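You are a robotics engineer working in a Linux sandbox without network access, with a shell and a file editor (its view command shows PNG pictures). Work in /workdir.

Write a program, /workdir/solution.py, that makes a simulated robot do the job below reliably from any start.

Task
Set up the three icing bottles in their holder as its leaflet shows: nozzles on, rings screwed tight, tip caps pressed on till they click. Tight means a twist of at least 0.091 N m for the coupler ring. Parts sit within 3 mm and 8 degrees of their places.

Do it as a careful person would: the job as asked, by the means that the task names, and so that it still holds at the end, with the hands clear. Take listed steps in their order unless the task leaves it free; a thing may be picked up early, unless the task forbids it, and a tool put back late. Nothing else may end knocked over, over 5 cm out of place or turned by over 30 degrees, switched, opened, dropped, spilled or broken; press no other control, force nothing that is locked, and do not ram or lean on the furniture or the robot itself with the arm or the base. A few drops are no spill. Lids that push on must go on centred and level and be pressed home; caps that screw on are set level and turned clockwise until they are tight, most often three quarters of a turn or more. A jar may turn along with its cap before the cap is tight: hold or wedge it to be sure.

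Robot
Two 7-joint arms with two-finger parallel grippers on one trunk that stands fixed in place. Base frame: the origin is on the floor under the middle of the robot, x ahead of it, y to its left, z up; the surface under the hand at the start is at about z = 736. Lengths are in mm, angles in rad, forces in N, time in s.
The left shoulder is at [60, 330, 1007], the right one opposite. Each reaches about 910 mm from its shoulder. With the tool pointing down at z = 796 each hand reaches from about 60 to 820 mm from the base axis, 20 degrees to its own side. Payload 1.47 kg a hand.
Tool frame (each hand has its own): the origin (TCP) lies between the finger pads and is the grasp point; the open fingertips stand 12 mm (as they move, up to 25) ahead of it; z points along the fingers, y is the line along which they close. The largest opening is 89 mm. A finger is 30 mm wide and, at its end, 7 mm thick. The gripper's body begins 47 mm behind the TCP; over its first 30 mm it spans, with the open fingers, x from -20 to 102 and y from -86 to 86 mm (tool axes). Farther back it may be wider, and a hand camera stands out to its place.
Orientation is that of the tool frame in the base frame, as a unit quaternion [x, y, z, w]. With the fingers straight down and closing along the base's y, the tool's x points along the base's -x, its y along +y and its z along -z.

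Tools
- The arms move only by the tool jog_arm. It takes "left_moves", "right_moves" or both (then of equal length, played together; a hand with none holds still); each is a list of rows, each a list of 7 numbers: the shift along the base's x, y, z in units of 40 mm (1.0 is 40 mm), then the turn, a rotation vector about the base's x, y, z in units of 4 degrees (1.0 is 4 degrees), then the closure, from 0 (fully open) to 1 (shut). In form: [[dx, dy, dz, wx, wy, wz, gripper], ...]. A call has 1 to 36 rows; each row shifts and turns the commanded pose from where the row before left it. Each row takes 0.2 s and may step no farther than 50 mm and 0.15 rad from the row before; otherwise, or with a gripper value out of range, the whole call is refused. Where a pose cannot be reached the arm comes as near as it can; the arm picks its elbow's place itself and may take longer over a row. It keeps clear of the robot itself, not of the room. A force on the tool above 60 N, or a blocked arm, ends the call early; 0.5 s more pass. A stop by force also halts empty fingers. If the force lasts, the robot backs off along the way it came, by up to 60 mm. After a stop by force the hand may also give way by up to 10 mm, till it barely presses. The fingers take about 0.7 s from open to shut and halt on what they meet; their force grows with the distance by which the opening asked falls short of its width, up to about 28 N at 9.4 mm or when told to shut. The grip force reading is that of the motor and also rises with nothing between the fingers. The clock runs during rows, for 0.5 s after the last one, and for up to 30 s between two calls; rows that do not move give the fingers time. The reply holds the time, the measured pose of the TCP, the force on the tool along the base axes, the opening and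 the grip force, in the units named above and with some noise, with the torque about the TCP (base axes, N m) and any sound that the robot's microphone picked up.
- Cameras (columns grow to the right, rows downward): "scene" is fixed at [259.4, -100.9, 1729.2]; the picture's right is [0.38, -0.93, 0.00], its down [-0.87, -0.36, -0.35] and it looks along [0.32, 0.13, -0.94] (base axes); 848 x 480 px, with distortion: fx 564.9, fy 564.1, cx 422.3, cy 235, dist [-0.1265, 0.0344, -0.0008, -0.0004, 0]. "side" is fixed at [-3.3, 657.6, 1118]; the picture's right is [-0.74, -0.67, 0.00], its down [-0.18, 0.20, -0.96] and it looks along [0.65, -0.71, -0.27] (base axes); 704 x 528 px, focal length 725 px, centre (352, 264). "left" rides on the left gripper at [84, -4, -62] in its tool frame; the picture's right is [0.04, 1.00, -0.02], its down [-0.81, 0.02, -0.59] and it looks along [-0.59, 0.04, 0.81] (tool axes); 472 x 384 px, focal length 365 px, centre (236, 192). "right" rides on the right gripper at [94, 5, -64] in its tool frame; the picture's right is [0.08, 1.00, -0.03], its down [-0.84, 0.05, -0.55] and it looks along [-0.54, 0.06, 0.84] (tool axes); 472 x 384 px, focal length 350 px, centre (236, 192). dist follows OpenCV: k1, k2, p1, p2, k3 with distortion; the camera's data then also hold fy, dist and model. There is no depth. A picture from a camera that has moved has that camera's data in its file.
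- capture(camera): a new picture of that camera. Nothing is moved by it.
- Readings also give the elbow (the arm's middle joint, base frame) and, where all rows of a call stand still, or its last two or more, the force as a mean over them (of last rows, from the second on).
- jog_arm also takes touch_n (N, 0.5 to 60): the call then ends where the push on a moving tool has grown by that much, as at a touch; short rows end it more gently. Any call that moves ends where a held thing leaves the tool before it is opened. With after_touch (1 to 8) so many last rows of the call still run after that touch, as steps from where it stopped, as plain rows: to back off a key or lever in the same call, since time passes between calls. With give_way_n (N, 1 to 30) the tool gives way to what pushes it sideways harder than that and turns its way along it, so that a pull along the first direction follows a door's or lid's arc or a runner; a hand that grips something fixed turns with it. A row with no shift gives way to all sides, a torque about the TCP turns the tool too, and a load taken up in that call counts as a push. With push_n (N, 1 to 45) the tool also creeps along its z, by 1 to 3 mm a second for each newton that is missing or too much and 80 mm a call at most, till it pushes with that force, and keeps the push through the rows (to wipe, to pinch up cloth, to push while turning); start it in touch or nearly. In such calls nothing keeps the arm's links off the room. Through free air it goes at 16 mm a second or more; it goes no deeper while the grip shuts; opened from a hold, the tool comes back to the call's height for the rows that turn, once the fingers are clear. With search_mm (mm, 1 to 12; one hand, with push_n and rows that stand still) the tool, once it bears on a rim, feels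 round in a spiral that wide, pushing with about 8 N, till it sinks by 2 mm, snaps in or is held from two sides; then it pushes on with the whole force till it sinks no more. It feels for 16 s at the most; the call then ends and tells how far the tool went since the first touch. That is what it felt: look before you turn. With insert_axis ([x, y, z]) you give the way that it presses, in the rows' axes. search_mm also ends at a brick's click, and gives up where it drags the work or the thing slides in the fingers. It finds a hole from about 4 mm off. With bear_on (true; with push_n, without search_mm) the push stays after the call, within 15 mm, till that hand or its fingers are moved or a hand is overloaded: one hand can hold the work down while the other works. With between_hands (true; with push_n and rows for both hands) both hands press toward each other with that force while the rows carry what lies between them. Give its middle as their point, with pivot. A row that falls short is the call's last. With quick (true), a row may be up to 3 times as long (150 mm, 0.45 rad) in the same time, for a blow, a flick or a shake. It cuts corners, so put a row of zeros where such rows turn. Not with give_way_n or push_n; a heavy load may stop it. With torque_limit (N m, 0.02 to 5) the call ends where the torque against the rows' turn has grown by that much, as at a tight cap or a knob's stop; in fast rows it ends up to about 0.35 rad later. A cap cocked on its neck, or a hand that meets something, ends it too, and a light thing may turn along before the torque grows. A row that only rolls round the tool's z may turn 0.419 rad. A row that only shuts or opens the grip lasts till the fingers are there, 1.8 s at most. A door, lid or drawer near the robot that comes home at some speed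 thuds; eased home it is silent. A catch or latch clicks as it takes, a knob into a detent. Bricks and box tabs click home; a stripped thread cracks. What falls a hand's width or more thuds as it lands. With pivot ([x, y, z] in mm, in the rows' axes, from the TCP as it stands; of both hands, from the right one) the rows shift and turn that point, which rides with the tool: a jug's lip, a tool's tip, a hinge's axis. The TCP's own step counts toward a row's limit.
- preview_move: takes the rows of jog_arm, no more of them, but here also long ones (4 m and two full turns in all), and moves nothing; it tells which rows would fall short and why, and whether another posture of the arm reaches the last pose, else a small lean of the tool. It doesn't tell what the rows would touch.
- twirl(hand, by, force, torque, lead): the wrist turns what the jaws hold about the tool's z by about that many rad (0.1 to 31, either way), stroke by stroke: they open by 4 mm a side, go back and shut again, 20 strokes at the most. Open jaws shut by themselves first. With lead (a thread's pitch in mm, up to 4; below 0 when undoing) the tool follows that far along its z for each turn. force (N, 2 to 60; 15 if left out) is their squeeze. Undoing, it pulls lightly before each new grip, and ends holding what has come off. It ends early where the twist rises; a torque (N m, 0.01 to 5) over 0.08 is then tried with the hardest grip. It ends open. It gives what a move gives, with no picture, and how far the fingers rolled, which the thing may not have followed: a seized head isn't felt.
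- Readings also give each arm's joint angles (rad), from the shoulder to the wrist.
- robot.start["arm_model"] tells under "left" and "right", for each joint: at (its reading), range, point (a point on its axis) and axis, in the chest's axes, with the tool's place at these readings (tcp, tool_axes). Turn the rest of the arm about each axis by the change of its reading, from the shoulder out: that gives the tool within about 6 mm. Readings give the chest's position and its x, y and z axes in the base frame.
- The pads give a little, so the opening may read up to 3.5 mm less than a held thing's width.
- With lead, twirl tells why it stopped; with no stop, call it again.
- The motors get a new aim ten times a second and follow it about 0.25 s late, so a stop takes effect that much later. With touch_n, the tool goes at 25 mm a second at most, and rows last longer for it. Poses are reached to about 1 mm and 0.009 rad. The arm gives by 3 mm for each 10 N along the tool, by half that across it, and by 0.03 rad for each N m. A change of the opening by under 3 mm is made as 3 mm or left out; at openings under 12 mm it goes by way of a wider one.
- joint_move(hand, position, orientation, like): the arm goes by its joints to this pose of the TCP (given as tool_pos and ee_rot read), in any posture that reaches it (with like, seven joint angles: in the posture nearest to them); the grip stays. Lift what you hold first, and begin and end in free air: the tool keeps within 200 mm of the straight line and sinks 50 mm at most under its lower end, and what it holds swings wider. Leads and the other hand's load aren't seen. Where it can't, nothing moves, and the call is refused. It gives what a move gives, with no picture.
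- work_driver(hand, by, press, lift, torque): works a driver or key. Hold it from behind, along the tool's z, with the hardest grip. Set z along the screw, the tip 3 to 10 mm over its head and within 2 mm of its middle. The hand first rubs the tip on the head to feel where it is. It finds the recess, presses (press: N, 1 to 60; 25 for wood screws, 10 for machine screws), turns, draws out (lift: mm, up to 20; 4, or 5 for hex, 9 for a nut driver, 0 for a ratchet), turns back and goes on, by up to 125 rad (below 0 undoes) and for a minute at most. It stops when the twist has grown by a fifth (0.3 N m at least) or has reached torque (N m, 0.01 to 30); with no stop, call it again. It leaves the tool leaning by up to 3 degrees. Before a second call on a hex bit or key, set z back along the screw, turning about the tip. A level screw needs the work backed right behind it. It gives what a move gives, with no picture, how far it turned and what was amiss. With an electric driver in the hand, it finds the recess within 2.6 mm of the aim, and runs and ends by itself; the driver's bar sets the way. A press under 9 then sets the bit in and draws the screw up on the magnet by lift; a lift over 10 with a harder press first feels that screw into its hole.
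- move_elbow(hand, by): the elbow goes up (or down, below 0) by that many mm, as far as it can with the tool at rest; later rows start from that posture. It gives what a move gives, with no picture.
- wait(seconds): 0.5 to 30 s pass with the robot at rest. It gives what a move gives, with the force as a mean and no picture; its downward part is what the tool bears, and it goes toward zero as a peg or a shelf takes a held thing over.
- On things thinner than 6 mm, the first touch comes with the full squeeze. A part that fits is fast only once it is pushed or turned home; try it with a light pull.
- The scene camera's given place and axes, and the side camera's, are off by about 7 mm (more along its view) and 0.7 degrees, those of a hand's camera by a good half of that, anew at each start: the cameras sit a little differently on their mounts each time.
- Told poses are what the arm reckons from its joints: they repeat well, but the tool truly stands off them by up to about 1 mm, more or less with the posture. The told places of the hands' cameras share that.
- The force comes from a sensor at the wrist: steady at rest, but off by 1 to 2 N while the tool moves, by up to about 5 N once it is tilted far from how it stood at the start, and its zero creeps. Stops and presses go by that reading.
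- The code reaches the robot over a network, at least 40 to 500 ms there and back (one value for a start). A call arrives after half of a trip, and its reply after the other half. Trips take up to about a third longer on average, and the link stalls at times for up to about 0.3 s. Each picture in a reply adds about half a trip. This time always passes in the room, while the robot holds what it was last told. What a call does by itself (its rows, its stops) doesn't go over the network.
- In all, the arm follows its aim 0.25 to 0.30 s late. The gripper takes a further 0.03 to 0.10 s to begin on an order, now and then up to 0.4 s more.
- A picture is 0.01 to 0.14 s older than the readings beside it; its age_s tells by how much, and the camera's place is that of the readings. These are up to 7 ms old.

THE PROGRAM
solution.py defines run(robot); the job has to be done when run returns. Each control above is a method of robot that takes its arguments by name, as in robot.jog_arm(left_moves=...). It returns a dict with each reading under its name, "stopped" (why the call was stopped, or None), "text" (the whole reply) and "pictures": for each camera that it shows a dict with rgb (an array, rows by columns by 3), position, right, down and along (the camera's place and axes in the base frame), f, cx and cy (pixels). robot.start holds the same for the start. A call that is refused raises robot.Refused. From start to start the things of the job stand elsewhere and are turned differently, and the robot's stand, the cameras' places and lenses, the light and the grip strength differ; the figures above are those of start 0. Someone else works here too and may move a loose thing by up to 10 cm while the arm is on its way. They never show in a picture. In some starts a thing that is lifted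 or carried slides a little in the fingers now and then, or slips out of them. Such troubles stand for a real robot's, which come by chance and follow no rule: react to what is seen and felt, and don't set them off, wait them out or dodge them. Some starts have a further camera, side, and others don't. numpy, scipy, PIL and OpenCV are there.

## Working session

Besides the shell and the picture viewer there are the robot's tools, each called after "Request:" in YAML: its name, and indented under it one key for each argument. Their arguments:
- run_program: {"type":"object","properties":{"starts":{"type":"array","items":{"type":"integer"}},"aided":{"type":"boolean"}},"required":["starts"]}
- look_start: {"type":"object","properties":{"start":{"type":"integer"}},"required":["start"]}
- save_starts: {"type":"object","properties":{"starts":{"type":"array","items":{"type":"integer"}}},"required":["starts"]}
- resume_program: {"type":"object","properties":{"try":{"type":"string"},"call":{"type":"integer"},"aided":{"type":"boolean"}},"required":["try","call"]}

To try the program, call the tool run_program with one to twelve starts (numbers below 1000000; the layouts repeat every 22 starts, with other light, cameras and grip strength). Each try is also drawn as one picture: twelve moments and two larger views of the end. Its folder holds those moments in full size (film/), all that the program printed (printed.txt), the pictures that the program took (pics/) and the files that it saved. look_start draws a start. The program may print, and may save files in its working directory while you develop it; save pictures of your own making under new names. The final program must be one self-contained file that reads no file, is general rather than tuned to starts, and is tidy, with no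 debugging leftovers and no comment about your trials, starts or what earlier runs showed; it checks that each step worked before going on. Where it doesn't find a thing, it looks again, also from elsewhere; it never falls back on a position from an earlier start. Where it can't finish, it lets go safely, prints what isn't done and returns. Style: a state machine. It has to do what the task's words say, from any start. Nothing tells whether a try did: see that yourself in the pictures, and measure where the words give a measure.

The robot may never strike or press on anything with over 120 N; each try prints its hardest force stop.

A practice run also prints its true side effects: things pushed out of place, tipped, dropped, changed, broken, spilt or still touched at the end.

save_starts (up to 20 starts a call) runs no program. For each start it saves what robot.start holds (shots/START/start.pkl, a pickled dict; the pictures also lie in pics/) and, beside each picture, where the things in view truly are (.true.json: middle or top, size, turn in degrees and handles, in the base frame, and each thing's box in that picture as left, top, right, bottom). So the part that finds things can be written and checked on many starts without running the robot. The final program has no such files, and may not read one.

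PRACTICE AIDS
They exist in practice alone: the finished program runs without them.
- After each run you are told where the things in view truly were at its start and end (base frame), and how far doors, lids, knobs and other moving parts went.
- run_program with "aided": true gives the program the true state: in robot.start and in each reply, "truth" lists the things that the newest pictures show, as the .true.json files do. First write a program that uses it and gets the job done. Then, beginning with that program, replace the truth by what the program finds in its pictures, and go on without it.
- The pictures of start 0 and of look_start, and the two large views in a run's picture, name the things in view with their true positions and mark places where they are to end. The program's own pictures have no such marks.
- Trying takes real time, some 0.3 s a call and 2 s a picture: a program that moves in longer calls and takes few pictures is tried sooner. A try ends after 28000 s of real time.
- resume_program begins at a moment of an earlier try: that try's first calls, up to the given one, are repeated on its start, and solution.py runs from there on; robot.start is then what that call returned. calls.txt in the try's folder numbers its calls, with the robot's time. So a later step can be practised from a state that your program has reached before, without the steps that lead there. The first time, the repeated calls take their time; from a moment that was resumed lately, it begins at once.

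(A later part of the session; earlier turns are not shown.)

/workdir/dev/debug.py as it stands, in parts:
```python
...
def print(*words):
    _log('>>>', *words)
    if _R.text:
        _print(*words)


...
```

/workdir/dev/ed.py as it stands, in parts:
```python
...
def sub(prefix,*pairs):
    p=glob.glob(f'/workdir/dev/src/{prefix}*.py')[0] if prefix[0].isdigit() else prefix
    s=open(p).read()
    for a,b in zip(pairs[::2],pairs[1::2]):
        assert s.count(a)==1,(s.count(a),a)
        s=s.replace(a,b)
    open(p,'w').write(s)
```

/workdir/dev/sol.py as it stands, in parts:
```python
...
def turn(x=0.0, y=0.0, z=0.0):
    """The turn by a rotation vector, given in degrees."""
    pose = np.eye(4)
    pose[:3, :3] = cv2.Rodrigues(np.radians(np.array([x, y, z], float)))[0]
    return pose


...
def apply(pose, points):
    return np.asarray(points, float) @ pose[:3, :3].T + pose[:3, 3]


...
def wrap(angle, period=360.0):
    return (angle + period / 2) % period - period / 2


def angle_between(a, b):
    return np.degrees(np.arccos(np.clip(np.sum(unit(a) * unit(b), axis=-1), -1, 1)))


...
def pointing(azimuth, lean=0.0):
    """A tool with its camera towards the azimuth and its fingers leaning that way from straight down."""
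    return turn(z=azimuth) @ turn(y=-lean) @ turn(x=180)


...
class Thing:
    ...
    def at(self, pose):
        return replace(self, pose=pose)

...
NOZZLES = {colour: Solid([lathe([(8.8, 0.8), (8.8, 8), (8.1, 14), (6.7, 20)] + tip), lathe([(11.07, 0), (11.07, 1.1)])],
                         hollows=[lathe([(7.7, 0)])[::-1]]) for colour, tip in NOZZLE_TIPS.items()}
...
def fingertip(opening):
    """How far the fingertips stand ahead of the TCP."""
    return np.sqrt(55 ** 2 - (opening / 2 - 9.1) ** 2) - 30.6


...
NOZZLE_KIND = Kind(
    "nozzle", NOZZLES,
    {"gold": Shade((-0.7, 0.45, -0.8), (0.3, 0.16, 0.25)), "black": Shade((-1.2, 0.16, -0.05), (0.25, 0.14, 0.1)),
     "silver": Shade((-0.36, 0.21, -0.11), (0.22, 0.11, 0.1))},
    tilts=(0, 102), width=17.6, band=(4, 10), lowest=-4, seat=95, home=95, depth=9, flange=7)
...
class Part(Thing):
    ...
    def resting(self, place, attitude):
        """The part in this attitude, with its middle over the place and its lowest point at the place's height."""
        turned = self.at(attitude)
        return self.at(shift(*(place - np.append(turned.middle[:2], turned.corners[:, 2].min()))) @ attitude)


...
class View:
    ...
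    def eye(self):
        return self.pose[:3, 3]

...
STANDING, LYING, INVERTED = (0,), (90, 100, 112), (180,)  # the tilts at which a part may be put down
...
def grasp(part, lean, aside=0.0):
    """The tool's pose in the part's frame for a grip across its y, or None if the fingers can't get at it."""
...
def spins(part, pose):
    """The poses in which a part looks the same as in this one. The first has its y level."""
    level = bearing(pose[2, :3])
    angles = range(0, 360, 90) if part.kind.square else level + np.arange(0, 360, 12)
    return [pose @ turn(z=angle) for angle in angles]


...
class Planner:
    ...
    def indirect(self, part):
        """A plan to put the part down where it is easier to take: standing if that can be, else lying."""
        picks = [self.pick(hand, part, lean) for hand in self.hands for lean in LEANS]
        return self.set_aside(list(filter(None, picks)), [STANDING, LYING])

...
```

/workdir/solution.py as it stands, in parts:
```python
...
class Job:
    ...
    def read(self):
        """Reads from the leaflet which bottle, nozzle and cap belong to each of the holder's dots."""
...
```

```bash
cd /workdir/dev; sed -n 331,620p src/70_job.py; cat debug.py
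```

```text
                self.stroke(-min(self.rolled(first), 120), 6, 2 * FIRM)
                raise Setback("the ring jammed before it was down")
            if socket.turned > 1500 + 300 * socket.setbacks[Stage.SCREW]:
                raise Setback("the ring turns on without getting tight")
            hand.grip(opening)
            snug, back = stopped, self.rolled(first)
            if not snug or sweep - back < 40:
                change = difference(hand.tool, shift(*ring.foot) @ turn(z=-back) @ first) + [0, 0, 0, 0, 0, back]
                count = int(abs(back) / 8) + 1
                hand.jog([change / count] * count)
        else:
            raise Setback("the ring turns too stiffly")
        hand.grip(opening)
        ring.pose = shift(z=home - ring.foot[2]) @ ring.pose
        socket.stage = Stage.CAP
        hand.move(hand.tool @ shift(z=-70))
        return self.check

    def click(self):
        """Presses the cap home with the shut fingertips."""
        socket, cap = self.socket, self.socket.stack[-1]
        hand, tool = self.planner.poke(cap)
        if hand is None:
            raise Setback("no hand can press the cap")
        tool = shift(*-cap.foot) @ tool
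        self.use(hand).grip(0)
        Space(hand, self.world, 0).travel(shift(*cap.foot) @ shift(z=25) @ tool @ shift(z=-30))
        self.find_base(socket, [hand.look()])
        hand.heard = ""
        if hand.feel(shift(*cap.foot) @ shift(z=-9) @ tool, 4):
            self.press()
        if not self.clicked():
            socket.setbacks[Stage.CLICK] += 2
            raise Setback(f"the {cap} did not click")
        socket.stage = Stage.DONE
        hand.move(hand.aim)
        return self.check

    # ----- states: when something has gone wrong, and the end

    def recover(self):
        hand, plan = self.hand, self.plan
        hand.mishaps.append(hand.aim)
        if not self.holding:
            if hand.closure == 1:
                hand.grip(hand.opening + PLAY)
                hand.jog(hand.steps([hand.tool @ shift(z=-30)], 20))
            hand.rise(np.clip(self.world.table + 190 - hand.tool[2, 3], 0, 70))
            return self.choose if self.sockets else self.overview
        plan.setbacks += 1
        plan.part.pose = hand.tool @ plan.hold
        hand.rise(np.clip(self.world.table + 150 - plan.part.foot[2], 0, 50))
        if hand.opening < 4:
            self.let_go()
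            if distance(plan.part.foot[:2], self.goal(self.socket)[:2, 3]) < 10:
                self.note_seated()
                return self.check
            self.forget(plan.part)
            return self.choose
        if plan.setbacks > 6:
            return self.finish
        if self.grips(plan.part) and plan.stopover is None and plan.setbacks < 2 and not self.holder_lost:
            return self.put_on
        if not self.grips(plan.part) and plan.setbacks == 1:
            plan.hold = inv(hand.tool) @ shift(z=-0.8 * plan.part.solid.middle[2]) @ hand.tool @ plan.hold
        return self.put_aside

    def inspect(self):
        """Looks over the finished bottles once more."""
        for socket in self.sockets:
            if socket.stage == Stage.DONE and not socket.inspected:
                self.socket, socket.inspected = socket, True
                target = socket.stack[-1].middle
                self.view_of(target, self.slant(self.hand, target, 10, 35), self.hands, 70, (230, 280, 340))
                return self.check
        return self.finish

    def finish(self):
        try:
            if self.holding:
                self.hand.feel(shift(z=self.world.table - self.hand.tool[2, 3]) @ self.hand.tool, 4)
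                self.let_go()
                self.hand.rise(90)
            if self.world:
                self.park()
        except Setback as setback:
            print(f"finish: {setback}")
        undone = [str(socket) for socket in self.sockets if socket.stage != Stage.DONE]
        if undone or not self.sockets:
            print("Not done: " + ("; ".join(undone) or "no bottle has been set up") + ".")
        else:
            print("Done: the three bottles stand in the holder with their nozzles, tight rings and clicked caps.")

    # ----- what is known

    def stacked(self):
        return [part for socket in self.sockets for part in socket.stack]

    def missing(self):
        return [part for part in self.world.parts if part.pose is None and part not in self.given_up]

    def doubtful(self):
        return [part for part in self.world.located() if part.doubtful]

    def forget(self, part):
        self.clues.append(part.middle)
        part.pose = None

    def below(self, socket):
        return socket.stack or [self.world.holder]

    def goal(self, socket):
        """The pose in which the socket's next part is to be set down."""
        if socket.stack:
            return socket.stack[0].pose @ shift(z=STACK[len(socket.stack)].seat * self.world.scale)
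        return self.world.holder.pose @ shift(*SOCKETS[socket.number] * self.world.scale)

    def note_seated(self):
        socket, part = self.socket, self.plan.part
        part.pose = self.goal(socket)
        socket.stack.append(part)
        socket.stage = Stage.DONE if part.kind is CAP_KIND and self.clicked() else Stage(socket.stage + 1)
        socket.turned, socket.inspected = 0, False

    # ----- looking

    def wide_view(self):
        """A view of the whole table. Both hands are at their rest before and after it."""
        if self.lookout:
            self.lookout.swing_to(shift(450, self.lookout.rest[1, 3] / 8, 1170) @ pointing(0, 50))
            view = self.lookout.look()
            self.lookout.swing_to(self.lookout.rest)
            return view
        view = View(self.scene, self.robot.capture(camera="scene")["pictures"]["scene"])
        view.screens += [hand.body().swollen(10) for hand in self.hands]
        return view

    @staticmethod
    def slant(hand, target, outward, sideways, around=0):
        return apply(turn(z=bearing(target - hand.chain.shoulder) + around) @ turn(x=sideways) @ turn(y=-outward), -UP)

    def view_of(self, target, direction, hands, spin, ranges, height=140):
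        options = [(*self.planner.viewpoint(hand, target, direction, spin, ranges, height), hand) for hand in hands]
        _, pose, hand = min(options, key=lambda option: option[0] + 10 * (option[2] is not self.hand))
        if pose is None:
            raise NoView("there is no pose to look from")
        Space(self.use(hand), self.world, hand.opening).travel(pose)
        hand.grip(WIDEST)
        return hand.look()

    def stereo(self, target, around=0):
        hand = min(self.hands, key=lambda hand: distance(target, hand.chain.shoulder) - 80 * (hand is self.hand))
        return [self.view_of(target, self.slant(hand, target, 8, sideways, around), [hand], 0, (310, 360, 420))
                for sideways in (24, -24)]

    def hinted_places(self):
        """Places around which a new overview shows something like the missing parts."""
        world = self.world
        self.park()
        view = self.wide_view()
        world.take_in(TableMap(view, world.table))
        visited = []
        for _ in range(8):
            hints = []
            for part in self.missing():
                places = world.likely_places(part, [view], world.holder.foot, 650)
                hints += [place for place in places if all(distance(place, centre) > 110 for centre in visited)][:1]
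            if not hints:
                return
            group = max(([other for other in hints if distance(other, hint) < 150] for hint in hints), key=len)
            visited.append((np.min(group, axis=0) + np.max(group, axis=0)) / 2)
            yield visited[-1]

    def find_load(self, view):
        """Notes how the held part sits in the fingers now. Tells whether it has slid."""
        plan = self.plan
        score, load = find_load(plan.load, view)
        if not self.grips(plan.part) or score < 0.2:
            raise Setback(f"the {plan.part} no longer sits in the fingers as it did")
        slid, plan.hold = not near(plan.hold, load.pose, 5, 4), load.pose
        view.screens.append(load.at(view.tool @ load.pose).swollen(1))
        return slid

    def find_base(self, socket, views):
        """Notes exactly where the socket, or the bottle in it, stands now."""
        base = replace(joined(self.below(socket)))
        others = self.world.blockers(self.below(socket) + [self.plan.part] * self.holding)
        if all(len(view.lines(base, view.screens + others)[0]) < 30 for view in views):
            return
        score, found = track(base, views, ON_FOOT, others)
        if score < 0.33:
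            self.holder_lost = True
            raise Setback("the holder is not where it was")
        found.pose[2, 3] = base.foot[2]
        if socket.stack:
            for part in socket.stack:
                part.pose = found.pose @ inv(base.pose) @ part.pose
        else:
            self.world.move_holder(found, self.stacked())

    # ----- moving

    def use(self, hand):
        if hand is not self.hand:
            self.park()
            self.hand = hand
        return hand

    def park(self):
        if not near(self.hand.tool, self.hand.rest, 10, 10):
            Space(self.hand, self.world, self.hand.opening).travel(self.hand.rest)

    def carry(self, goal):
        Space(self.hand, self.world, self.hand.opening, self.plan.load, [self.plan.part]).travel(goal)

    def hover(self):
        """Carries the held part to where its place can be seen. Gives how the part will be turned there."""
        plan, place = self.plan, self.goal(self.socket)
        goal = self.planner.place(plan, spins(plan.part, place), self.below(self.socket))[1]
        if goal is None or not plan.leaves_foot_free:
            raise Setback(f"the {plan.part} can't reach its place in this grip")
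        self.carry(delivery(plan.load, goal)[0])
        return inv(place) @ goal

    def lower(self, seat):
        """Lowers the held part into its seat. Where it comes to stand on a rim, it tries a little to each side."""
        hand, part = self.hand, self.plan.part
        for offset in [np.zeros(3), *lathe([(2 + part.kind.square, 0)], 6)[[0, 2, 4, 1, 3, 5]]]:
            touched = hand.feel(shift(*offset - 12 * UP) @ seat, 4)
            short = hand.tool[2, 3] - seat[2, 3]
            if not touched or not self.grips(part):
                break
            if short < (8 if part.kind is BOTTLE_KIND else 2.8):
                return
            hand.rise(4)
        raise Setback(f"the {part} did not go into its seat ({short:+.0f} mm)")

    def grips(self, part):
        return self.hand.closure == 1 and -4.5 < self.hand.opening - part.kind.width * self.world.scale < 2.5

    def let_go(self):
        self.holding = False
        self.hand.grip(self.plan.opening)

    def rolled(self, start):
        """By how many degrees the hand stands turned clockwise from the start."""
        return (20 - difference(start, self.hand.tool)[5]) % 360 - 20

    def stroke(self, angle, pace, limit):
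        """Grips the ring and turns it clockwise. Tells whether the twist reached the limit, and by how much it grew."""
        hand = self.hand
        hand.grip(0)
        if not self.grips(self.socket.stack[-1]):
            raise Setback("the ring is not between the fingers")
        start, twist, count = hand.tool, hand.twist, int(abs(angle) / pace) + 1
        stop = hand.jog([np.array([0, 0, -PITCH / 360, 0, 0, -1]) * angle / count] * count, torque_limit=limit)
        self.socket.turned += self.rolled(start) if angle > 0 else angle
        if stop and "torque" not in stop:
            raise Setback(stop)
        return bool(stop), hand.twist - twist

    def clicked(self):
        return "snap" in self.hand.heard or "click" in self.hand.heard

    def press(self):
        """Pushes straight down, harder and harder, until a click is heard. Then it eases off."""
        hand = self.hand
        start, light = hand.tool, max(hand.push + 2, 1)
        aim = give = np.zeros(3)  # how far aside the hand aims, against the way that the arm gives for each newton
        for force in PRESSES:
            stopped, aim = hand.bear_down(force, -give * force - aim), -give * force
            drift = difference(start, hand.tool)[:3] * [1, 1, 0]
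            if stopped:
                aim = drift
            else:
                give = (drift - aim) / force
            if self.clicked() or not near(start, hand.tool, 9, 5):
                break
        if not stopped:
            hand.bear_down(light, -aim)


def run(robot):
    Job(robot).run()


# ======================= development only =======================
import pickle as _pickle, time as _time, traceback as _traceback, functools as _functools
np.set_printoptions(precision=1, suppress=True, linewidth=200)
_NAME = {'star': 'gold', 'writing': 'silver', 'leaf': 'black', 'coupler': 'white'}


class _Recorder:
    def __init__(self, robot, save=True):
        self.robot, self.Refused, self.start = robot, robot.Refused, robot.start
        self.file = open('replies.pkl', 'wb') if save else None
        self.text = open('log.txt', 'w') if save else None
        self.count, self.now, self.truth, self.last = 0, 0.0, [], robot.start
        self.note('start', {}, robot.start)

    def note(self, name, arguments, reply):
        if isinstance(reply, dict):
            self.now = reply.get('time_s', self.now)
            if 'time_s' in reply:
                self.last = reply
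            if reply.get('pictures') and 'truth' in reply:
                self.truth = reply['truth']
            if self.file:
                reply = dict(reply)
                reply['pictures'] = {c: dict(p, rgb=cv2.imencode('.png', p['rgb'], [cv2.IMWRITE_PNG_COMPRESSION, 1])[1]) for c, p in reply.get('pictures', {}).items()}
        if self.file:
            _pickle.dump((name, arguments, reply), self.file)
            self.file.flush()

    def __getattr__(self, name):
        def call(**arguments):
            try:
                reply = getattr(self.robot, name)(**arguments)
            except self.Refused as refusal:
                self.note(name, arguments, str(refusal))
                raise
            self.count += 1
            self.note(name, arguments, reply)
            extra = [l for l in reply['text'].splitlines() if name != 'capture' and not l.startswith(('time_s', 'left', 'right', 'chest'))]
            extra = [l[:150] for l in extra if 'as much as was asked' not in l and 'stops so far' not in l and 'by the amount asked' not in l]
            if extra:
                _log('  !', name, *extra)
            return reply
        return call


_R, CALLS = None, []


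def _log(*words):
    _print(f'[{_R.now:.0f} #{_R.count}]', *words, flush=True, file=_R.text)


_print = print


def print(*words):
    _log('>>>', *words)
    if _R.text:
        _print(*words)


def _error(thing):
    if thing is None or not _R.truth:
        return ''
    if isinstance(thing, Part):
        c = [t for t in _R.truth if t['name'].endswith(thing.kind.name) and _NAME.get(t['name'].split()[0], t['name'].split()[0]) == thing.colour]
    elif thing.solid is not HOLDER:
        thing = replace(thing, solid=BOTTLE)
        c = [t for t in _R.truth if t['name'].endswith('icing bottle')]
    else:
        c = [t for t in _R.truth if t['name'] == 'bottle holder']
    if not c:
        return 'no truth'
    t = min(c, key=lambda t: distance(t['centre'], thing.middle))
    return f"err {thing.middle - t['centre']} tilt {angle_between(thing.axis, UP):.0f}/{t['tilt']}"


def _trim():
    for call in CALLS[-40:-6]:
        for x in call[2]:
            for v in x if isinstance(x, list) else [x]:
                if isinstance(v, View) and call[0] < _R.count - 4:
                    for key in ('edges', 'slopes', 'contrast', 'background', 'roundness'):
                        v.__dict__.pop(key, None)


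def _hook():
    g = globals()

    def state(name):
        old = getattr(Job, name)

        @_functools.wraps(old)
        def new(self):
            t = _time.process_time()
            g['_JOB'] = self
            if name not in ('choose',):
                p = self.plan
                _log(name.upper(), *([p.part, p.hand.side, f'lean {p.lean} cost {p.cost:.0f} socket {self.socket.number}', 'stopover' * (p.stopover is not None)] if name == 'take' else []))
            try:
                return old(self)
            finally:
                if _time.process_time() - t > 6:
                    _log(f'  {name} cpu {_time.process_time() - t:.0f}')
                if name == 'calibrate':
                    _log('  holder', _error(self.world.holder), self.world.scale.round(3))
        setattr(Job, name, new)
    for name in STATES:
        state(name)

    def wrapped(owner, name, say):
        old = getattr(owner, name) if owner else g[name]

        @_functools.wraps(old)
        def new(*a, **k):
            r = old(*a, **k)
            words = say(r, *a, **k)
            _trim()
            CALLS.append((_R.count, name, [replace(x) if isinstance(x, Thing) else list(x) if isinstance(x, list) else x for x in a], k, r, _R.truth)) if not _R.text else None
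            if words:
                _log('  ' + words)
            return r
        setattr(owner, name, new) if owner else g.__setitem__(name, new)
    wrapped(None, 'track', lambda r, thing, *a, **k: r[1] is not None and f"track {thing if isinstance(thing, Part) else 'base'} {r[0]:.2f} by {difference(thing.pose, r[1].pose)} {_error(r[1])}")
    wrapped(None, 'find_load', lambda r, load, view, *a: f"load {r[0]:.2f} by {difference(load.pose, r[1].pose)} {_error(r[1].at(view.tool @ r[1].pose))} open {view.opening}")
    wrapped(World, 'search', lambda r, w, part, views, *a: r and f"found {part} {support(part, views, w.blockers([part])):.2f} {_error(part)} {'doubtful' * bool(part.doubtful)}")
    wrapped(Hand, 'bear_down', lambda r, h, f, a: f"press {f:.0f} {a} {h.tool[:3, 3]} F {h.reading[h.side + '_contact_force']}")
    wrapped(Job, 'stereo', lambda r, j, t, *a: f'stereo {t}')
    wrapped(Hand, 'feel', lambda r, h, goal, force, *a, **k: r and f"touch {force} left {difference(h.tool, goal)[:3]} F {np.array(h.reading[h.side + '_contact_force'])}")
    wrapped(Hand, 'jog', lambda r, h, steps, *a, **k: 'torque_limit' in k and f"turn {np.sum(steps, 0)[5]:.0f} lim {k['torque_limit']} stop {bool(r)} z {h.tool[2, 3]} M {h.reading[h.side + '_moment']} F {h.reading[h.side + '_contact_force']} open {h.opening}")


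STATES = [n for n in 'overview calibrate read search choose take put_aside put_on check screw click recover finish inspect relocate study'.split() if hasattr(Job, n)]
_hook()


def run(robot, save=True):
    global _R
    _R = _Recorder(robot, save)
    try:
        Job(_R).run()
    except Exception:
        if not save:
            raise
        print(_traceback.format_exc())
    _log('END cpu', round(_time.process_time()))
```

```bash
cd /workdir/dev; cat t9.py; cat replay.py; cat lg.sh; cat build.py; cat ed.py; cat common.py
```

```text
from replay import *; from common import *
import sol
m=replay('013_start11',301,own=True,quiet=True); J=m._JOB; m.CALLS.clear()
def conv(J,m):
    W=sol.World(sol.Thing(sol.HOLDER,J.world.holder.pose,J.world.holder.size),sol.Thing(sol.LEAFLET,J.world.leaflet.pose))
    W.chart,W.clutter,W.open_ground,W.boards=J.world.chart,J.world.clutter,J.world.open_ground,J.world.boards
    K={k.name:k for k in sol.STACK}; W.parts=[sol.Part(K[p.kind.name].solids[p.colour],p.pose,p.size,K[p.kind.name],p.colour) for p in J.world.parts]
    r=Robot('013_start11'); return W,[sol.Hand(r,s) for s in('left','right')]
W,H=conv(J,m); P=sol.Planner(H,W); part=W.parts[J.world.parts.index(J.plan.part)]; but=[W.parts[J.world.parts.index(p)] for p in J.socket.stack]
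for lean in sol.LEANS:
    for h in H:
        p=P.pick(h,part,lean)
        if p: print(lean,h.side,round(p.cost),p.tips[:,::2].ravel(),P.place(p,sol.spins(part,J.goal(J.socket)),but)[0])
print([(str(p),p.middle.round()) for p in W.located() if sol.distance(p.middle,part.middle)<130],part.axis)
"""python3 replay.py RUN [own]: replays a recorded try with the current source (or its own solution.py)."""
import pickle,sys,glob,types,cv2,numpy as np
class End(BaseException): pass
def folder(run): return glob.glob(f'/workdir/runs/{run}')[0]
def records(run):
    f=open(folder(run)+'/replies.pkl','rb'); out=[]
    while True:
        try: out.append(pickle.load(f))
        except Exception: return out
def unpack(r):
    if isinstance(r,dict):
        r=dict(r); r['pictures']={c:dict(p,rgb=cv2.imdecode(p['rgb'],1)) for c,p in r.get('pictures',{}).items()}
    return r
class Robot:
    class Refused(Exception): pass
    def __init__(s,run,until=10**9): s.R=records(run); s.start=unpack(s.R[0][2]); s.k=0; s.until=until
    def __getattr__(s,name):
        def call(**a):
            s.k+=1
            if s.k>=len(s.R) or s.k>s.until: raise End('end of record')
            n,b,r=s.R[s.k]
            if n!=name or set(a)!=set(b): raise End(f'diverged at {s.k}: {name} {list(a)} vs {n} {list(b)}')
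            if isinstance(r,str): raise s.Refused(r)
            return unpack(r)
        return call
def module(run=None):
    src=open(folder(run)+'/solution.py').read() if run else open('/workdir/dev/sol.py').read()+open('/workdir/dev/debug.py').read()
    open('/tmp/rsol.py','w').write(src); m=types.ModuleType('sol'); sys.modules['sol']=m
    exec(compile(src,'/tmp/rsol.py','exec'),m.__dict__); return m
def replay(run,until=10**9,own=False,quiet=False):
    import io,contextlib
    m=module(run if own else None); r=Robot(run,until)
    try:
        with contextlib.redirect_stdout(io.StringIO() if quiet else sys.stdout): m.run(r,save=False)
    except End as e:
        print(e); tb=e.__traceback__; m.frames={}
        while tb: m.frames[tb.tb_frame.f_code.co_name]=tb.tb_frame.f_locals; tb=tb.tb_next
    return m
if __name__=='__main__': replay(sys.argv[1],own=len(sys.argv)>2)
#!/bin/bash
# lg.sh RUN [before] [after] [max]: lines around setbacks
grep -m ${4:-4} -B ${2:-5} -A ${3:-5} '>>> [a-z]' /workdir/runs/$1/log.txt | sed -E 's/ +/ /g; s/\[ /[/g' | cut -c1-170
import glob,sys
src=''.join(open(f).read() for f in sorted(glob.glob('/workdir/dev/src/*.py'))).rstrip()+'\n'
open('/workdir/dev/sol.py','w').write(src)
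if len(sys.argv)>1:
    extra=open('/workdir/dev/debug.py').read() if sys.argv[1]=='debug' else ''
    open('/workdir/solution.py','w').write(src+extra)
import glob
def sub(prefix,*pairs):
    p=glob.glob(f'/workdir/dev/src/{prefix}*.py')[0] if prefix[0].isdigit() else prefix
    s=open(p).read()
    for a,b in zip(pairs[::2],pairs[1::2]):
        assert s.count(a)==1,(s.count(a),a)
        s=s.replace(a,b)
    open(p,'w').write(s)
import pickle, json, glob, numpy as np, cv2
def load(s):
    return pickle.load(open(f'/workdir/shots/{s}/start.pkl','rb'))
def truth(s):
    out=[]
    for f in sorted(glob.glob(f'/workdir/shots/{s}/pics/*.true.json')):
        for t in json.load(open(f))['things']:
            if not any(o['name']==t['name'] and o['centre']==t['centre'] for o in out): out.append(t)
    return out
def save(name,rgb):
    cv2.imwrite('/workdir/view/'+name,np.ascontiguousarray(rgb[...,::-1]) if rgb.ndim==3 else rgb)
def tile(ims,n):
    h=max(i.shape[0] for i in ims); w=max(i.shape[1] for i in ims)
    rows=(len(ims)+n-1)//n
    o=np.zeros((rows*h,n*w,3),np.uint8)
    for k,i in enumerate(ims):
        if i.ndim==2: i=np.dstack([i]*3)
        o[k//n*h:k//n*h+i.shape[0],k%n*w:k%n*w+i.shape[1]]=i
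    return o
np.set_printoptions(precision=2, suppress=True, linewidth=200)
STARTS=(2,4,6,8,9,10,11,15,18,19,21,26)
def shots(s):
    import sol
    from scipy.spatial.transform import Rotation
    S=pickle.load(open(f'/workdir/runs/008_start{s}/shots.pkl' if isinstance(s,int) else f'/workdir/runs/{s}/shots.pkl','rb'))
    cams={c:sol.Camera() for c in('scene','left','right','side')}; V=[]; T=[]
    for c,r,l in S:
        for t in r.get('truth',[]):
            if not any(o['name']==t['name'] and np.abs(np.subtract(o['centre'],t['centre'])).max()<4 for o in T): T.append(t)
        if c=='start': V.append(None); continue
        if c in('scene','side'): V.append(sol.View(cams[c],r['pictures'][c])); continue
        tool=sol.shift(*l[c+'_tool_pos']); tool[:3,:3]=Rotation.from_quat(l[c+'_ee_rot']).as_matrix()
        V.append(sol.View(cams[c],r['pictures'][c],tool,l[c+'_opening']))
    return V,T
def draw(v,things,k=2,crop=None,label=None):
    im=cv2.resize(np.clip(v.image,0,255).astype(np.uint8),None,fx=k,fy=k,interpolation=cv2.INTER_CUBIC)
    for t in things:
        P,_,_=v.lines(t,[] if t.solid is __import__('sol').FINGER else v.screens)
        for q in v.project(P): cv2.circle(im,tuple(np.round((q+.5)*k-.5).astype(int)),0 if k<3 else 1,(255,255,0),-1)
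    if crop is not None:
        c,r=crop; q=np.round(v.project(np.array(c,float))*k).astype(int); r=int(r*k); im=cv2.getRectSubPix(im,(2*r,2*r),(float(q[0])-.5,float(q[1])-.5))
    if label: cv2.putText(im,label,(2,12),0,.45,(255,255,255),1)
    return im
```

```bash
cd /workdir/dev; python3 - <<'E'
import ed
ed.sub('60','90, -90, 100, 115, -115','90, -90, 95, 100, 108, 115, -115',
'STANDING, LYING, INVERTED = (0,), (90, 100, 112), (180,)','STANDING, LYING, INVERTED = (0, -14, -28), (90, 100, 112), (180,)',
'''        if not goals or drop > 7:
            return None''','''        slant = abs(wrap(tilt, 90))
        if not goals or drop > 7 or (slant > 10 and plan.part.kind.square):
            return None''',
'0.6 * (tilt % 90)','0.6 * slant')
E
python3 build.py debug; cat >> t9.py <<'E'
p=P.indirect(part); print(p and (p.lean,p.hand.side,p.cost,sol.angle_between(p.stopover[:3,2],sol.UP)))
E
time python3 t9.py 2>&1 | tail
```

```text
end of record
100 right 0 [ 4.7  5.5 -0.5 35.1] 62.95961095900704
[('blue cap', array([ 630., -226.,  749.])), ('pink cap', array([ 638., -273.,  742.])), ('gold nozzle', array([ 709., -238.,  740.]))] [ 1.   0.2 -0.2]
(100, 'right', np.float64(14.372539947127429), np.float64(90.0))
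real	0m48.044s
user	0m54.265s
sys	0m0.267s
```

```bash
cd /workdir/dev; cat > t10.py <<'E'
from sol import *
np.set_printoptions(precision=1,suppress=True)
for s in (0.93,1.0):
  for tilt in (98,102,106):
    p=Part(NOZZLES['gold'],np.eye(4),np.full(3,s),NOZZLE_KIND,'gold').resting(np.array([600,0,736.]),turn(y=tilt))
    out=[]
    for lean in (55,65,78,84,90,95,100,108,115,130):
        for k,spun in enumerate(spins(p,p.pose)):
            if (spun@pointing(0,lean))[2,2]<-.4 and abs(spun[2,1])<.1:
                g=grasp(p.at(spun),lean)
                if g is not None: out.append((lean,apply(g,[[x,0,fingertip(17.6*s)] for x in(-15,15)])[:,::2].ravel().round(1).tolist()))
    print(s,tilt,out)
E
python3 t10.py
```

```text
0.93 98 [(90, [2.4, 3.9, 2.4, 33.9]), (95, [4.5, 4.8, 1.9, 34.7]), (100, [5.8, 5.7, 0.6, 35.3])]
0.93 102 []
0.93 106 []
1.0 98 [(90, [3.2, 3.8, 3.2, 33.8]), (95, [5.3, 4.7, 2.7, 34.5]), (100, [5.8, 5.6, 0.6, 35.2])]
1.0 102 [(95, [2.9, 4.7, 0.3, 34.5]), (100, [5.0, 5.6, -0.2, 35.2])]
1.0 106 [(100, [4.2, 5.6, -1.0, 35.2])]
```

```bash
cd /workdir/dev; python3 - <<'E'
import ed
ed.sub('25','band=(4, 10)','band=(5, 12)')
E
python3 build.py debug; python3 t10.py; python3 t9.py 2>&1 | tail
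```

```text
0.93 98 [(90, [2.4, 3.4, 2.4, 33.4]), (95, [3.7, 4.3, 1.1, 34.1]), (100, [5.8, 6.0, 0.6, 35.6]), (108, [4.6, 7.3, -4.6, 35.8])]
0.93 102 [(95, [2.1, 4.3, -0.5, 34.1]), (100, [3.4, 5.2, -1.8, 34.8]), (108, [4.6, 7.3, -4.6, 35.8])]
0.93 106 [(100, [3.4, 5.2, -1.8, 34.8]), (108, [4.6, 7.3, -4.6, 35.8])]
1.0 98 [(90, [3.2, 3.5, 3.2, 33.5]), (95, [4.5, 4.3, 1.9, 34.2]), (100, [6.6, 6.1, 1.4, 35.6]), (108, [6.2, 8.2, -3.0, 36.7])]
1.0 102 [(95, [2.9, 4.3, 0.3, 34.2]), (100, [5.0, 6.1, -0.2, 35.6]), (108, [6.2, 8.2, -3.0, 36.7])]
1.0 106 [(95, [2.1, 4.3, -0.5, 34.2]), (100, [4.2, 6.1, -1.0, 35.6]), (108, [6.2, 8.2, -3.0, 36.7])]
end of record
100 right 0 [ 4.7  5.8 -0.5 35.3] 62.3332667870186
108 right 2 [ 5.2  7.8 -4.1 36.4] inf
[('blue cap', array([ 630., -226.,  749.])), ('pink cap', array([ 638., -273.,  742.])), ('gold nozzle', array([ 709., -238.,  740.]))] [ 1.   0.2 -0.2]
(100, 'right', np.float64(14.36982819852739), np.float64(90.0))
```

```bash
cd /workdir/dev; grep -n "band=(5, 12)\|STANDING, LYING, INVERTED =\|^LEANS" src/*.py; python3 build.py debug; python3 -c "import ast;ast.parse(open('/workdir/solution.py').read());print('ok')"
```

```text
src/25_kinds.py:44:    tilts=(0, 102), width=17.6, band=(5, 12), lowest=-4, seat=95, home=95, depth=9, flange=7)
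src/60_planner.py:5:LEANS = (0, 12, -12, 24, -24, 35, -35, 45, -45, 55, -55, 65, -65, 78, -78, 90, -90, 95, 100, 108, 115, -115, -122, 130, -130)
src/60_planner.py:6:STANDING, LYING, INVERTED = (0, -14, -28), (90, 100, 112), (180,)  # the tilts at which a part may be put down
ok
```

Request:
run_program:
  starts: [11,18]
  aided: true

```text
start 11: the program ran to its end; ended at 1104 s after 655 calls; force stops 0; side effects: none; picture: runs/015_start11/film.png
truly, at the start (base frame, mm): bottle holder middle [605.0, 76.0, 749.0], turned -9.0 degrees; blue icing bottle middle [617.0, 472.0, 781.0], turned -112.0 degrees; star nozzle middle [709.0, -238.0, 740.0], turned 87.0 degrees; green icing bottle middle [481.0, 321.0, 781.0], turned -161.0 degrees; writing nozzle middle [480.0, -117.0, 748.0], turned -105.0 degrees; pink icing bottle middle [792.0, 415.0, 753.0], turned -100.0 degrees; leaf nozzle middle [693.0, -84.0, 756.0], turned 96.0 degrees; coupler ring middle [506.0, -301.0, 741.0], turned -104.0 degrees; blue tip cap middle [630.0, -226.0, 750.0], turned 170.0 degrees; coupler ring middle [608.0, -134.0, 748.0], turned -97.0 degrees; green tip cap middle [521.0, -201.0, 750.0], turned 130.0 degrees; coupler ring middle [576.0, -218.0, 748.0], turned -147.0 degrees; pink tip cap middle [638.0, -274.0, 742.0], turned 58.0 degrees; bottle board middle [623.0, 333.0, 738.0], turned -79.0 degrees; nozzle board middle [597.0, -164.0, 737.0], turned -93.0 degrees
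truly, at the end (base frame, mm): bottle holder middle [605.0, 77.0, 749.0], turned -9.0 degrees; blue icing bottle middle [530.0, 96.0, 789.0], turned -100.0 degrees; star nozzle middle [531.0, 97.0, 843.0], turned 102.0 degrees; green icing bottle middle [606.0, 83.0, 789.0], turned 171.0 degrees; writing nozzle middle [607.0, 82.0, 843.0], turned -69.0 degrees; pink icing bottle middle [681.0, 71.0, 789.0], turned 168.0 degrees; leaf nozzle middle [681.0, 72.0, 843.0], turned 135.0 degrees; coupler ring middle [530.0, 96.0, 825.0], turned 106.0 degrees; blue tip cap middle [531.0, 97.0, 854.0], turned -158.0 degrees; coupler ring middle [606.0, 83.0, 825.0], turned 86.0 degrees; green tip cap middle [607.0, 82.0, 854.0], turned 140.0 degrees; coupler ring middle [681.0, 71.0, 825.0], turned 37.0 degrees; pink tip cap middle [681.0, 72.0, 854.0], turned 169.0 degrees; tea towel middle [441.0, -472.0, 754.0], its own corners [[575.0, -467.0, 734.0], [508.0, -414.0, 734.0], [308.0, -517.0, 734.0], [408.0, -486.0, 761.0]], 21% lying open; pink t-shirt middle [478.0, 699.0, 765.0], its own corners (two of the hem, then the upper outer ends) [[557.0, 700.0, 735.0], [485.0, 695.0, 735.0], [433.0, 799.0, 735.0], [529.0, 620.0, 735.0]], the middle of its top edge [395.0, 726.0, 738.0], 20% lying open; bottle board middle [623.0, 333.0, 738.0], turned -79.0 degrees
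put_on: the pink bottle did not go into its seat (+24 mm)
put_on: the holder is not where it was
put_on: the right hand has no free way
put_on: the right hand has no free way
take: the right hand has no free way
take: the white ring is not where it was
Done: the three bottles stand in the holder with their nozzles, tight rings and clicked caps.

start 18: the program ran to its end; ended at 800 s after 490 calls; force stops 0; side effects: none; picture: runs/015_start18/film.png
truly, at the start (base frame, mm): bottle holder middle [588.0, 12.0, 757.0], turned 118.0 degrees; green icing bottle middle [603.0, 404.0, 792.0], turned -123.0 degrees; star nozzle middle [739.0, -165.0, 747.0], turned 58.0 degrees; pink icing bottle middle [626.0, 288.0, 800.0], turned 14.0 degrees; writing nozzle middle [678.0, -269.0, 764.0], turned -73.0 degrees; blue icing bottle middle [698.0, 394.0, 792.0], turned -12.0 degrees; leaf nozzle middle [734.0, -235.0, 756.0], turned 145.0 degrees; coupler ring middle [619.0, -148.0, 755.0], turned -31.0 degrees; green tip cap middle [599.0, -355.0, 749.0], turned -171.0 degrees; coupler ring middle [646.0, -200.0, 755.0], turned -77.0 degrees; pink tip cap middle [530.0, -312.0, 756.0], turned 90.0 degrees; coupler ring middle [559.0, -270.0, 755.0], turned -4.0 degrees; blue tip cap middle [539.0, -165.0, 756.0], turned 142.0 degrees; nozzle board middle [618.0, -236.0, 743.0], turned -92.0 degrees; tea towel middle [462.0, -548.0, 760.0], its own corners [[597.0, -546.0, 741.0], [530.0, -491.0, 741.0], [328.0, -590.0, 741.0], [429.0, -561.0, 767.0]], 21% lying open; bottle board middle [625.0, 267.0, 744.0], turned -91.0 degrees
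truly, at the end (base frame, mm): bottle holder middle [588.0, 11.0, 757.0], turned 119.0 degrees; green icing bottle middle [623.0, -66.0, 800.0], turned -151.0 degrees; star nozzle middle [739.0, -165.0, 747.0], turned 58.0 degrees; pink icing bottle middle [583.0, 7.0, 800.0], turned -62.0 degrees; writing nozzle middle [583.0, 7.0, 859.0], turned -34.0 degrees; blue icing bottle middle [542.0, 81.0, 800.0], turned -62.0 degrees; leaf nozzle middle [542.0, 82.0, 859.0], turned -170.0 degrees; coupler ring middle [619.0, -148.0, 755.0], turned -31.0 degrees; green tip cap middle [599.0, -355.0, 749.0], turned -171.0 degrees; coupler ring middle [542.0, 81.0, 839.0], turned -139.0 degrees; pink tip cap middle [583.0, 7.0, 870.0], turned 166.0 degrees; coupler ring middle [583.0, 7.0, 839.0], turned -128.0 degrees; blue tip cap middle [542.0, 82.0, 870.0], turned 174.0 degrees; tea towel middle [462.0, -548.0, 760.0], its own corners [[597.0, -546.0, 741.0], [530.0, -491.0, 741.0], [328.0, -590.0, 741.0], [429.0, -561.0, 767.0]], 21% lying open; pink t-shirt middle [530.0, 622.0, 771.0], its own corners (two of the hem, then the upper outer ends) [[609.0, 621.0, 741.0], [537.0, 618.0, 741.0], [488.0, 724.0, 741.0], [579.0, 541.0, 741.0]], the middle of its top edge [448.0, 651.0, 745.0], 20% lying open
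choose: the gold nozzle can't be taken as it lies
choose: the gold nozzle can't be taken as it lies
choose: the gold nozzle can't be taken as it lies
choose: the gold nozzle can't be taken as it lies
choose: the gold nozzle can't be taken as it lies
choose: the gold nozzle can't be taken as it lies
choose: the gold nozzle can't be taken as it lies
choose: the gold nozzle can't be taken as it lies
choose: the gold nozzle can't be taken as it lies
Not done: the green bottle has no nozzle.
```

```bash
cd /workdir/dev; ./lg.sh 015_start11 9 6 6 | head -120
```

```text
[337 #198] load 0.47 by [-0.2 -0.1 0. -0. 0. -0. ] err [-0.1 -4.8 -0.5] tilt 0/28 open 38.0
[337 #198] track base 0.85 by [0.6 -0.3 -0. 0. 0. -0.1] err [-0.3 -0.2 0.3] tilt 0/0
[339 #199] touch 4 left [0.4 0.8 -33.5] F [-0.3 -0.8 -0.3]
[341 #201] touch 4 left [1. -0.2 -35.2] F [-1.2 0.4 -0.5]
[344 #203] touch 4 left [-1.1 0.7 -34.8] F [0.1 -0.3 -0.9]
[347 #205] touch 4 left [-0.1 0.7 -31.9] F [-0.3 -0.5 0.1]
[349 #207] touch 4 left [0.3 2.1 -34.3] F [-0.6 -1.3 1. ]
[352 #209] touch 4 left [-1.1 1.2 -33.1] F [0.6 0. -1.2]
[354 #211] touch 4 left [0.4 -0. -35.7] F [-1.1 0.6 -0.3]
[355 #212] >>> put_on: the pink bottle did not go into its seat (+24 mm)
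[355 #212] RECOVER
[356 #213] PUT_ON
[362 #217] load 0.59 by [-11.9 -0.3 -9.1 1. -19.5 -0.4] err [4.3 -0.5 -2.8] tilt 19/28 open 38.0
[362 #217] track base 0.89 by [-1. 0.1 0. 0. 0. 0.3] err [-0.3 -1.1 0.3] tilt 0/0
[366 #220] load 0.46 by [-3.6 0.2 4.7 0. -0.1 0.1] err [7. -1.5 -6.6] tilt 1/9 open 38.0
[366 #220] track base 0.31 by [0.2 0.1 -0. 0. 0. -0. ] err [-0.1 -1. 0.3] tilt 0/0
[366 #220] >>> put_on: the holder is not where it was
[366 #220] RECOVER
[368 #221] PUT_ASIDE
[368 #222] load 0.48 by [-0.2 0.2 0. -0.2 0. -0.3] err [7.6 -2.4 -6.9] tilt 1/9 open 38.0
[383 #227] touch 4 left [-0.4 0.1 -45.4] F [-0.2 0.2 -0.1]
[386 #230] RELOCATE
[404 #242] stereo [603.1 76.5 749.3]
--
[493 #302] touch 4 left [0.5 0.6 -30.9] F [-0.4 0.5 -1.8]
[496 #304] touch 4 left [-1.4 -0.1 -32.9] F [-0.1 0.8 0. ]
[499 #306] touch 4 left [-0. 0.4 -9. ] F [-0.5 -0.1 0. ]
[503 #309] CHECK
[503 #310] track blue bottle 0.86 by [0.5 1.4 0. -0.3 -0.7 0. ] err [-0.8 -0.5 -0.6] tilt 1/0
[503 #310] TAKE gold nozzle right lean 100 cost 64 socket 0 
[515 #316] track gold nozzle 0.59 by [0.2 0.1 -0.1 0. 0. -0.8] err [-0.5 -0. 0.2] tilt 102/102
[519 #318] track gold nozzle 0.67 by [0.9 0.1 -0.2 0. -0. -0.7] err [0.4 -0.1 -0. ] tilt 102/102
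[523 #321] PUT_ON
[523 #321] >>> put_on: the right hand has no free way
[523 #321] RECOVER
[525 #322] PUT_ON
[525 #322] >>> put_on: the right hand has no free way
[525 #322] RECOVER
[527 #323] PUT_ASIDE
[527 #324] load 0.59 by [-0.6 -0.2 2. 0. 13.9 0.1] err [0.3 0.1 0.9] tilt 87/102 open 15.5
[536 #327] touch 4 left [0.1 -0.3 -50.6] F [0. -0.9 0.2]
[540 #330] SEARCH
[549 #338] stereo [392. -200. 748.4]
--
[582 #359] PUT_ON
[595 #364] load 0.59 by [-0.9 0.3 3.4 -0. 6.5 0. ] err [1.6 -1.1 -1.3] tilt 6/1 open 15.5
[595 #364] track blue bottle 0.65 by [1.1 1.5 0. 0. 0. 0. ] err [0.4 -0.7 -0.6] tilt 0/0
[598 #367] load 0.56 by [-0.1 -0.1 -0. -0. -0.1 -0. ] err [1.7 -1.1 -1.4] tilt 0/6 open 15.5
[600 #368] touch 4 left [0.2 -0.5 -20.1] F [-2.1 0.3 1.3]
[603 #370] touch 4 left [-0. -0.1 -12. ] F [-2.1 0.3 1. ]
[606 #373] CHECK
[606 #374] track gold nozzle 0.75 by [-0.1 0.4 -0.1 0. -0.1 0. ] err [0.3 -0.3 -0.5] tilt 0/0
[606 #374] TAKE black nozzle right lean 12 cost 8 socket 2 
[606 #374] >>> take: the right hand has no free way
[606 #374] RECOVER
[609 #375] TAKE black nozzle right lean 12 cost 9 socket 2 
[619 #380] track black nozzle 0.87 by [0.8 0.7 -0.1 -0. 0. -0. ] err [-0.5 0.2 -0. ] tilt 0/0
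[623 #382] track black nozzle 0.80 by [-0. 0. -0. 0. -0. -0.] err [-0.5 0.2 -0.1] tilt 0/0
[628 #385] PUT_ON
[633 #389] load 0.59 by [-0.2 -0.1 -0. -0.1 -0.3 -0. ] err [-0.3 -0.2 0. ] tilt 1/1 open 15.5
--
[659 #408] track green bottle 0.92 by [1. 0.2 -0. 0. 0. -0.3] err [-1.3 -0.1 -0.7] tilt 0/0
[661 #411] load 0.70 by [-0.4 -0.1 0. 0. 0. 0. ] err [-0.8 -0.4 -1.7] tilt 0/4 open 15.8
[661 #411] track green bottle 0.88 by [0.2 0.4 0. 0. 0. -0.2] err [-1.1 0.3 -0.6] tilt 0/0
[664 #412] touch 4 left [-0.2 -0.6 -11.9] F [-0.2 -0.1 -0.3]
[667 #415] CHECK
[667 #416] track silver nozzle 0.81 by [0.1 -0.4 0. -0.2 -0.4 -0. ] err [-0.1 -0.1 -0.4] tilt 0/0
[667 #416] TAKE white ring right lean 0 cost 0 socket 0 
[676 #420] track white ring 0.86 by [-0.2 -0.4 0. -0. 0. -0. ] err [-0.5 0.5 -0.1] tilt 0/0
[680 #422] track white ring 0.00 by [2. -2.1 -0. -0. -0. -0. ] err [43.5 -41.7 -0.1] tilt 0/0
[680 #422] >>> take: the white ring is not where it was
[680 #422] RECOVER
[681 #423] SEARCH
[691 #431] stereo [505.5 -300.5 748.4]
[691 #431] found white ring 0.70 err [-0.2 0.8 -0. ] tilt 0/0 
[691 #431] TAKE white ring right lean 0 cost 0 socket 0 
[701 #435] track white ring 0.85 by [0.3 0.1 -0. -0. -0. 0. ] err [0.1 0.9 -0.1] tilt 0/0
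```

```bash
cd /workdir/dev; grep -n "gold" ../runs/015_start18/log.txt | sed -E 's/ +/ /g' | head -12; grep -n "TAKE" ../runs/015_start18/log.txt
```

```text
21:[101 #55] found gold nozzle 0.71 err [-2.7 0.2 -0.5] tilt 102/102 doubtful
24:[118 #66] found gold nozzle 0.68 err [-1.5 -0.4 -0.8] tilt 102/102 doubtful
80:[268 #169] >>> choose: the gold nozzle can't be taken as it lies
84:[280 #177] found gold nozzle 0.68 err [-1.5 -0.1 -0.8] tilt 102/102 doubtful
86:[296 #188] found gold nozzle 0.68 err [-1.4 -0.4 -0.7] tilt 102/102 doubtful
87:[296 #188] >>> choose: the gold nozzle can't be taken as it lies
91:[308 #195] found gold nozzle 0.69 err [-1.5 -0.2 -0.5] tilt 102/102 doubtful
93:[324 #206] found gold nozzle 0.66 err [-1.3 -0.6 -0.5] tilt 102/102 doubtful
94:[324 #206] >>> choose: the gold nozzle can't be taken as it lies
98:[335 #213] found gold nozzle 0.66 err [-1.4 -0.1 -1. ] tilt 102/102 doubtful
100:[351 #224] found gold nozzle 0.64 err [-1.6 -0.4 -0.7] tilt 102/102 doubtful
101:[351 #224] >>> choose: the gold nozzle can't be taken as it lies
25:[118 #66] TAKE pink bottle left lean 0 cost 1 socket 1 
36:[154 #89] TAKE blue bottle left lean 0 cost 1 socket 2 
47:[182 #108] TAKE green bottle left lean 0 cost 8 socket 0 
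58:[208 #127] TAKE black nozzle right lean 12 cost 8 socket 2 
69:[244 #150] TAKE silver nozzle right lean 0 cost 0 socket 1 
143:[518 #334] TAKE white ring right lean 0 cost 0 socket 2 
161:[601 #375] TAKE white ring right lean 0 cost 1 socket 1 
179:[680 #414] TAKE blue cap right lean 0 cost 0 socket 2 
196:[721 #441] TAKE pink cap right lean 0 cost 1 socket 1 
```

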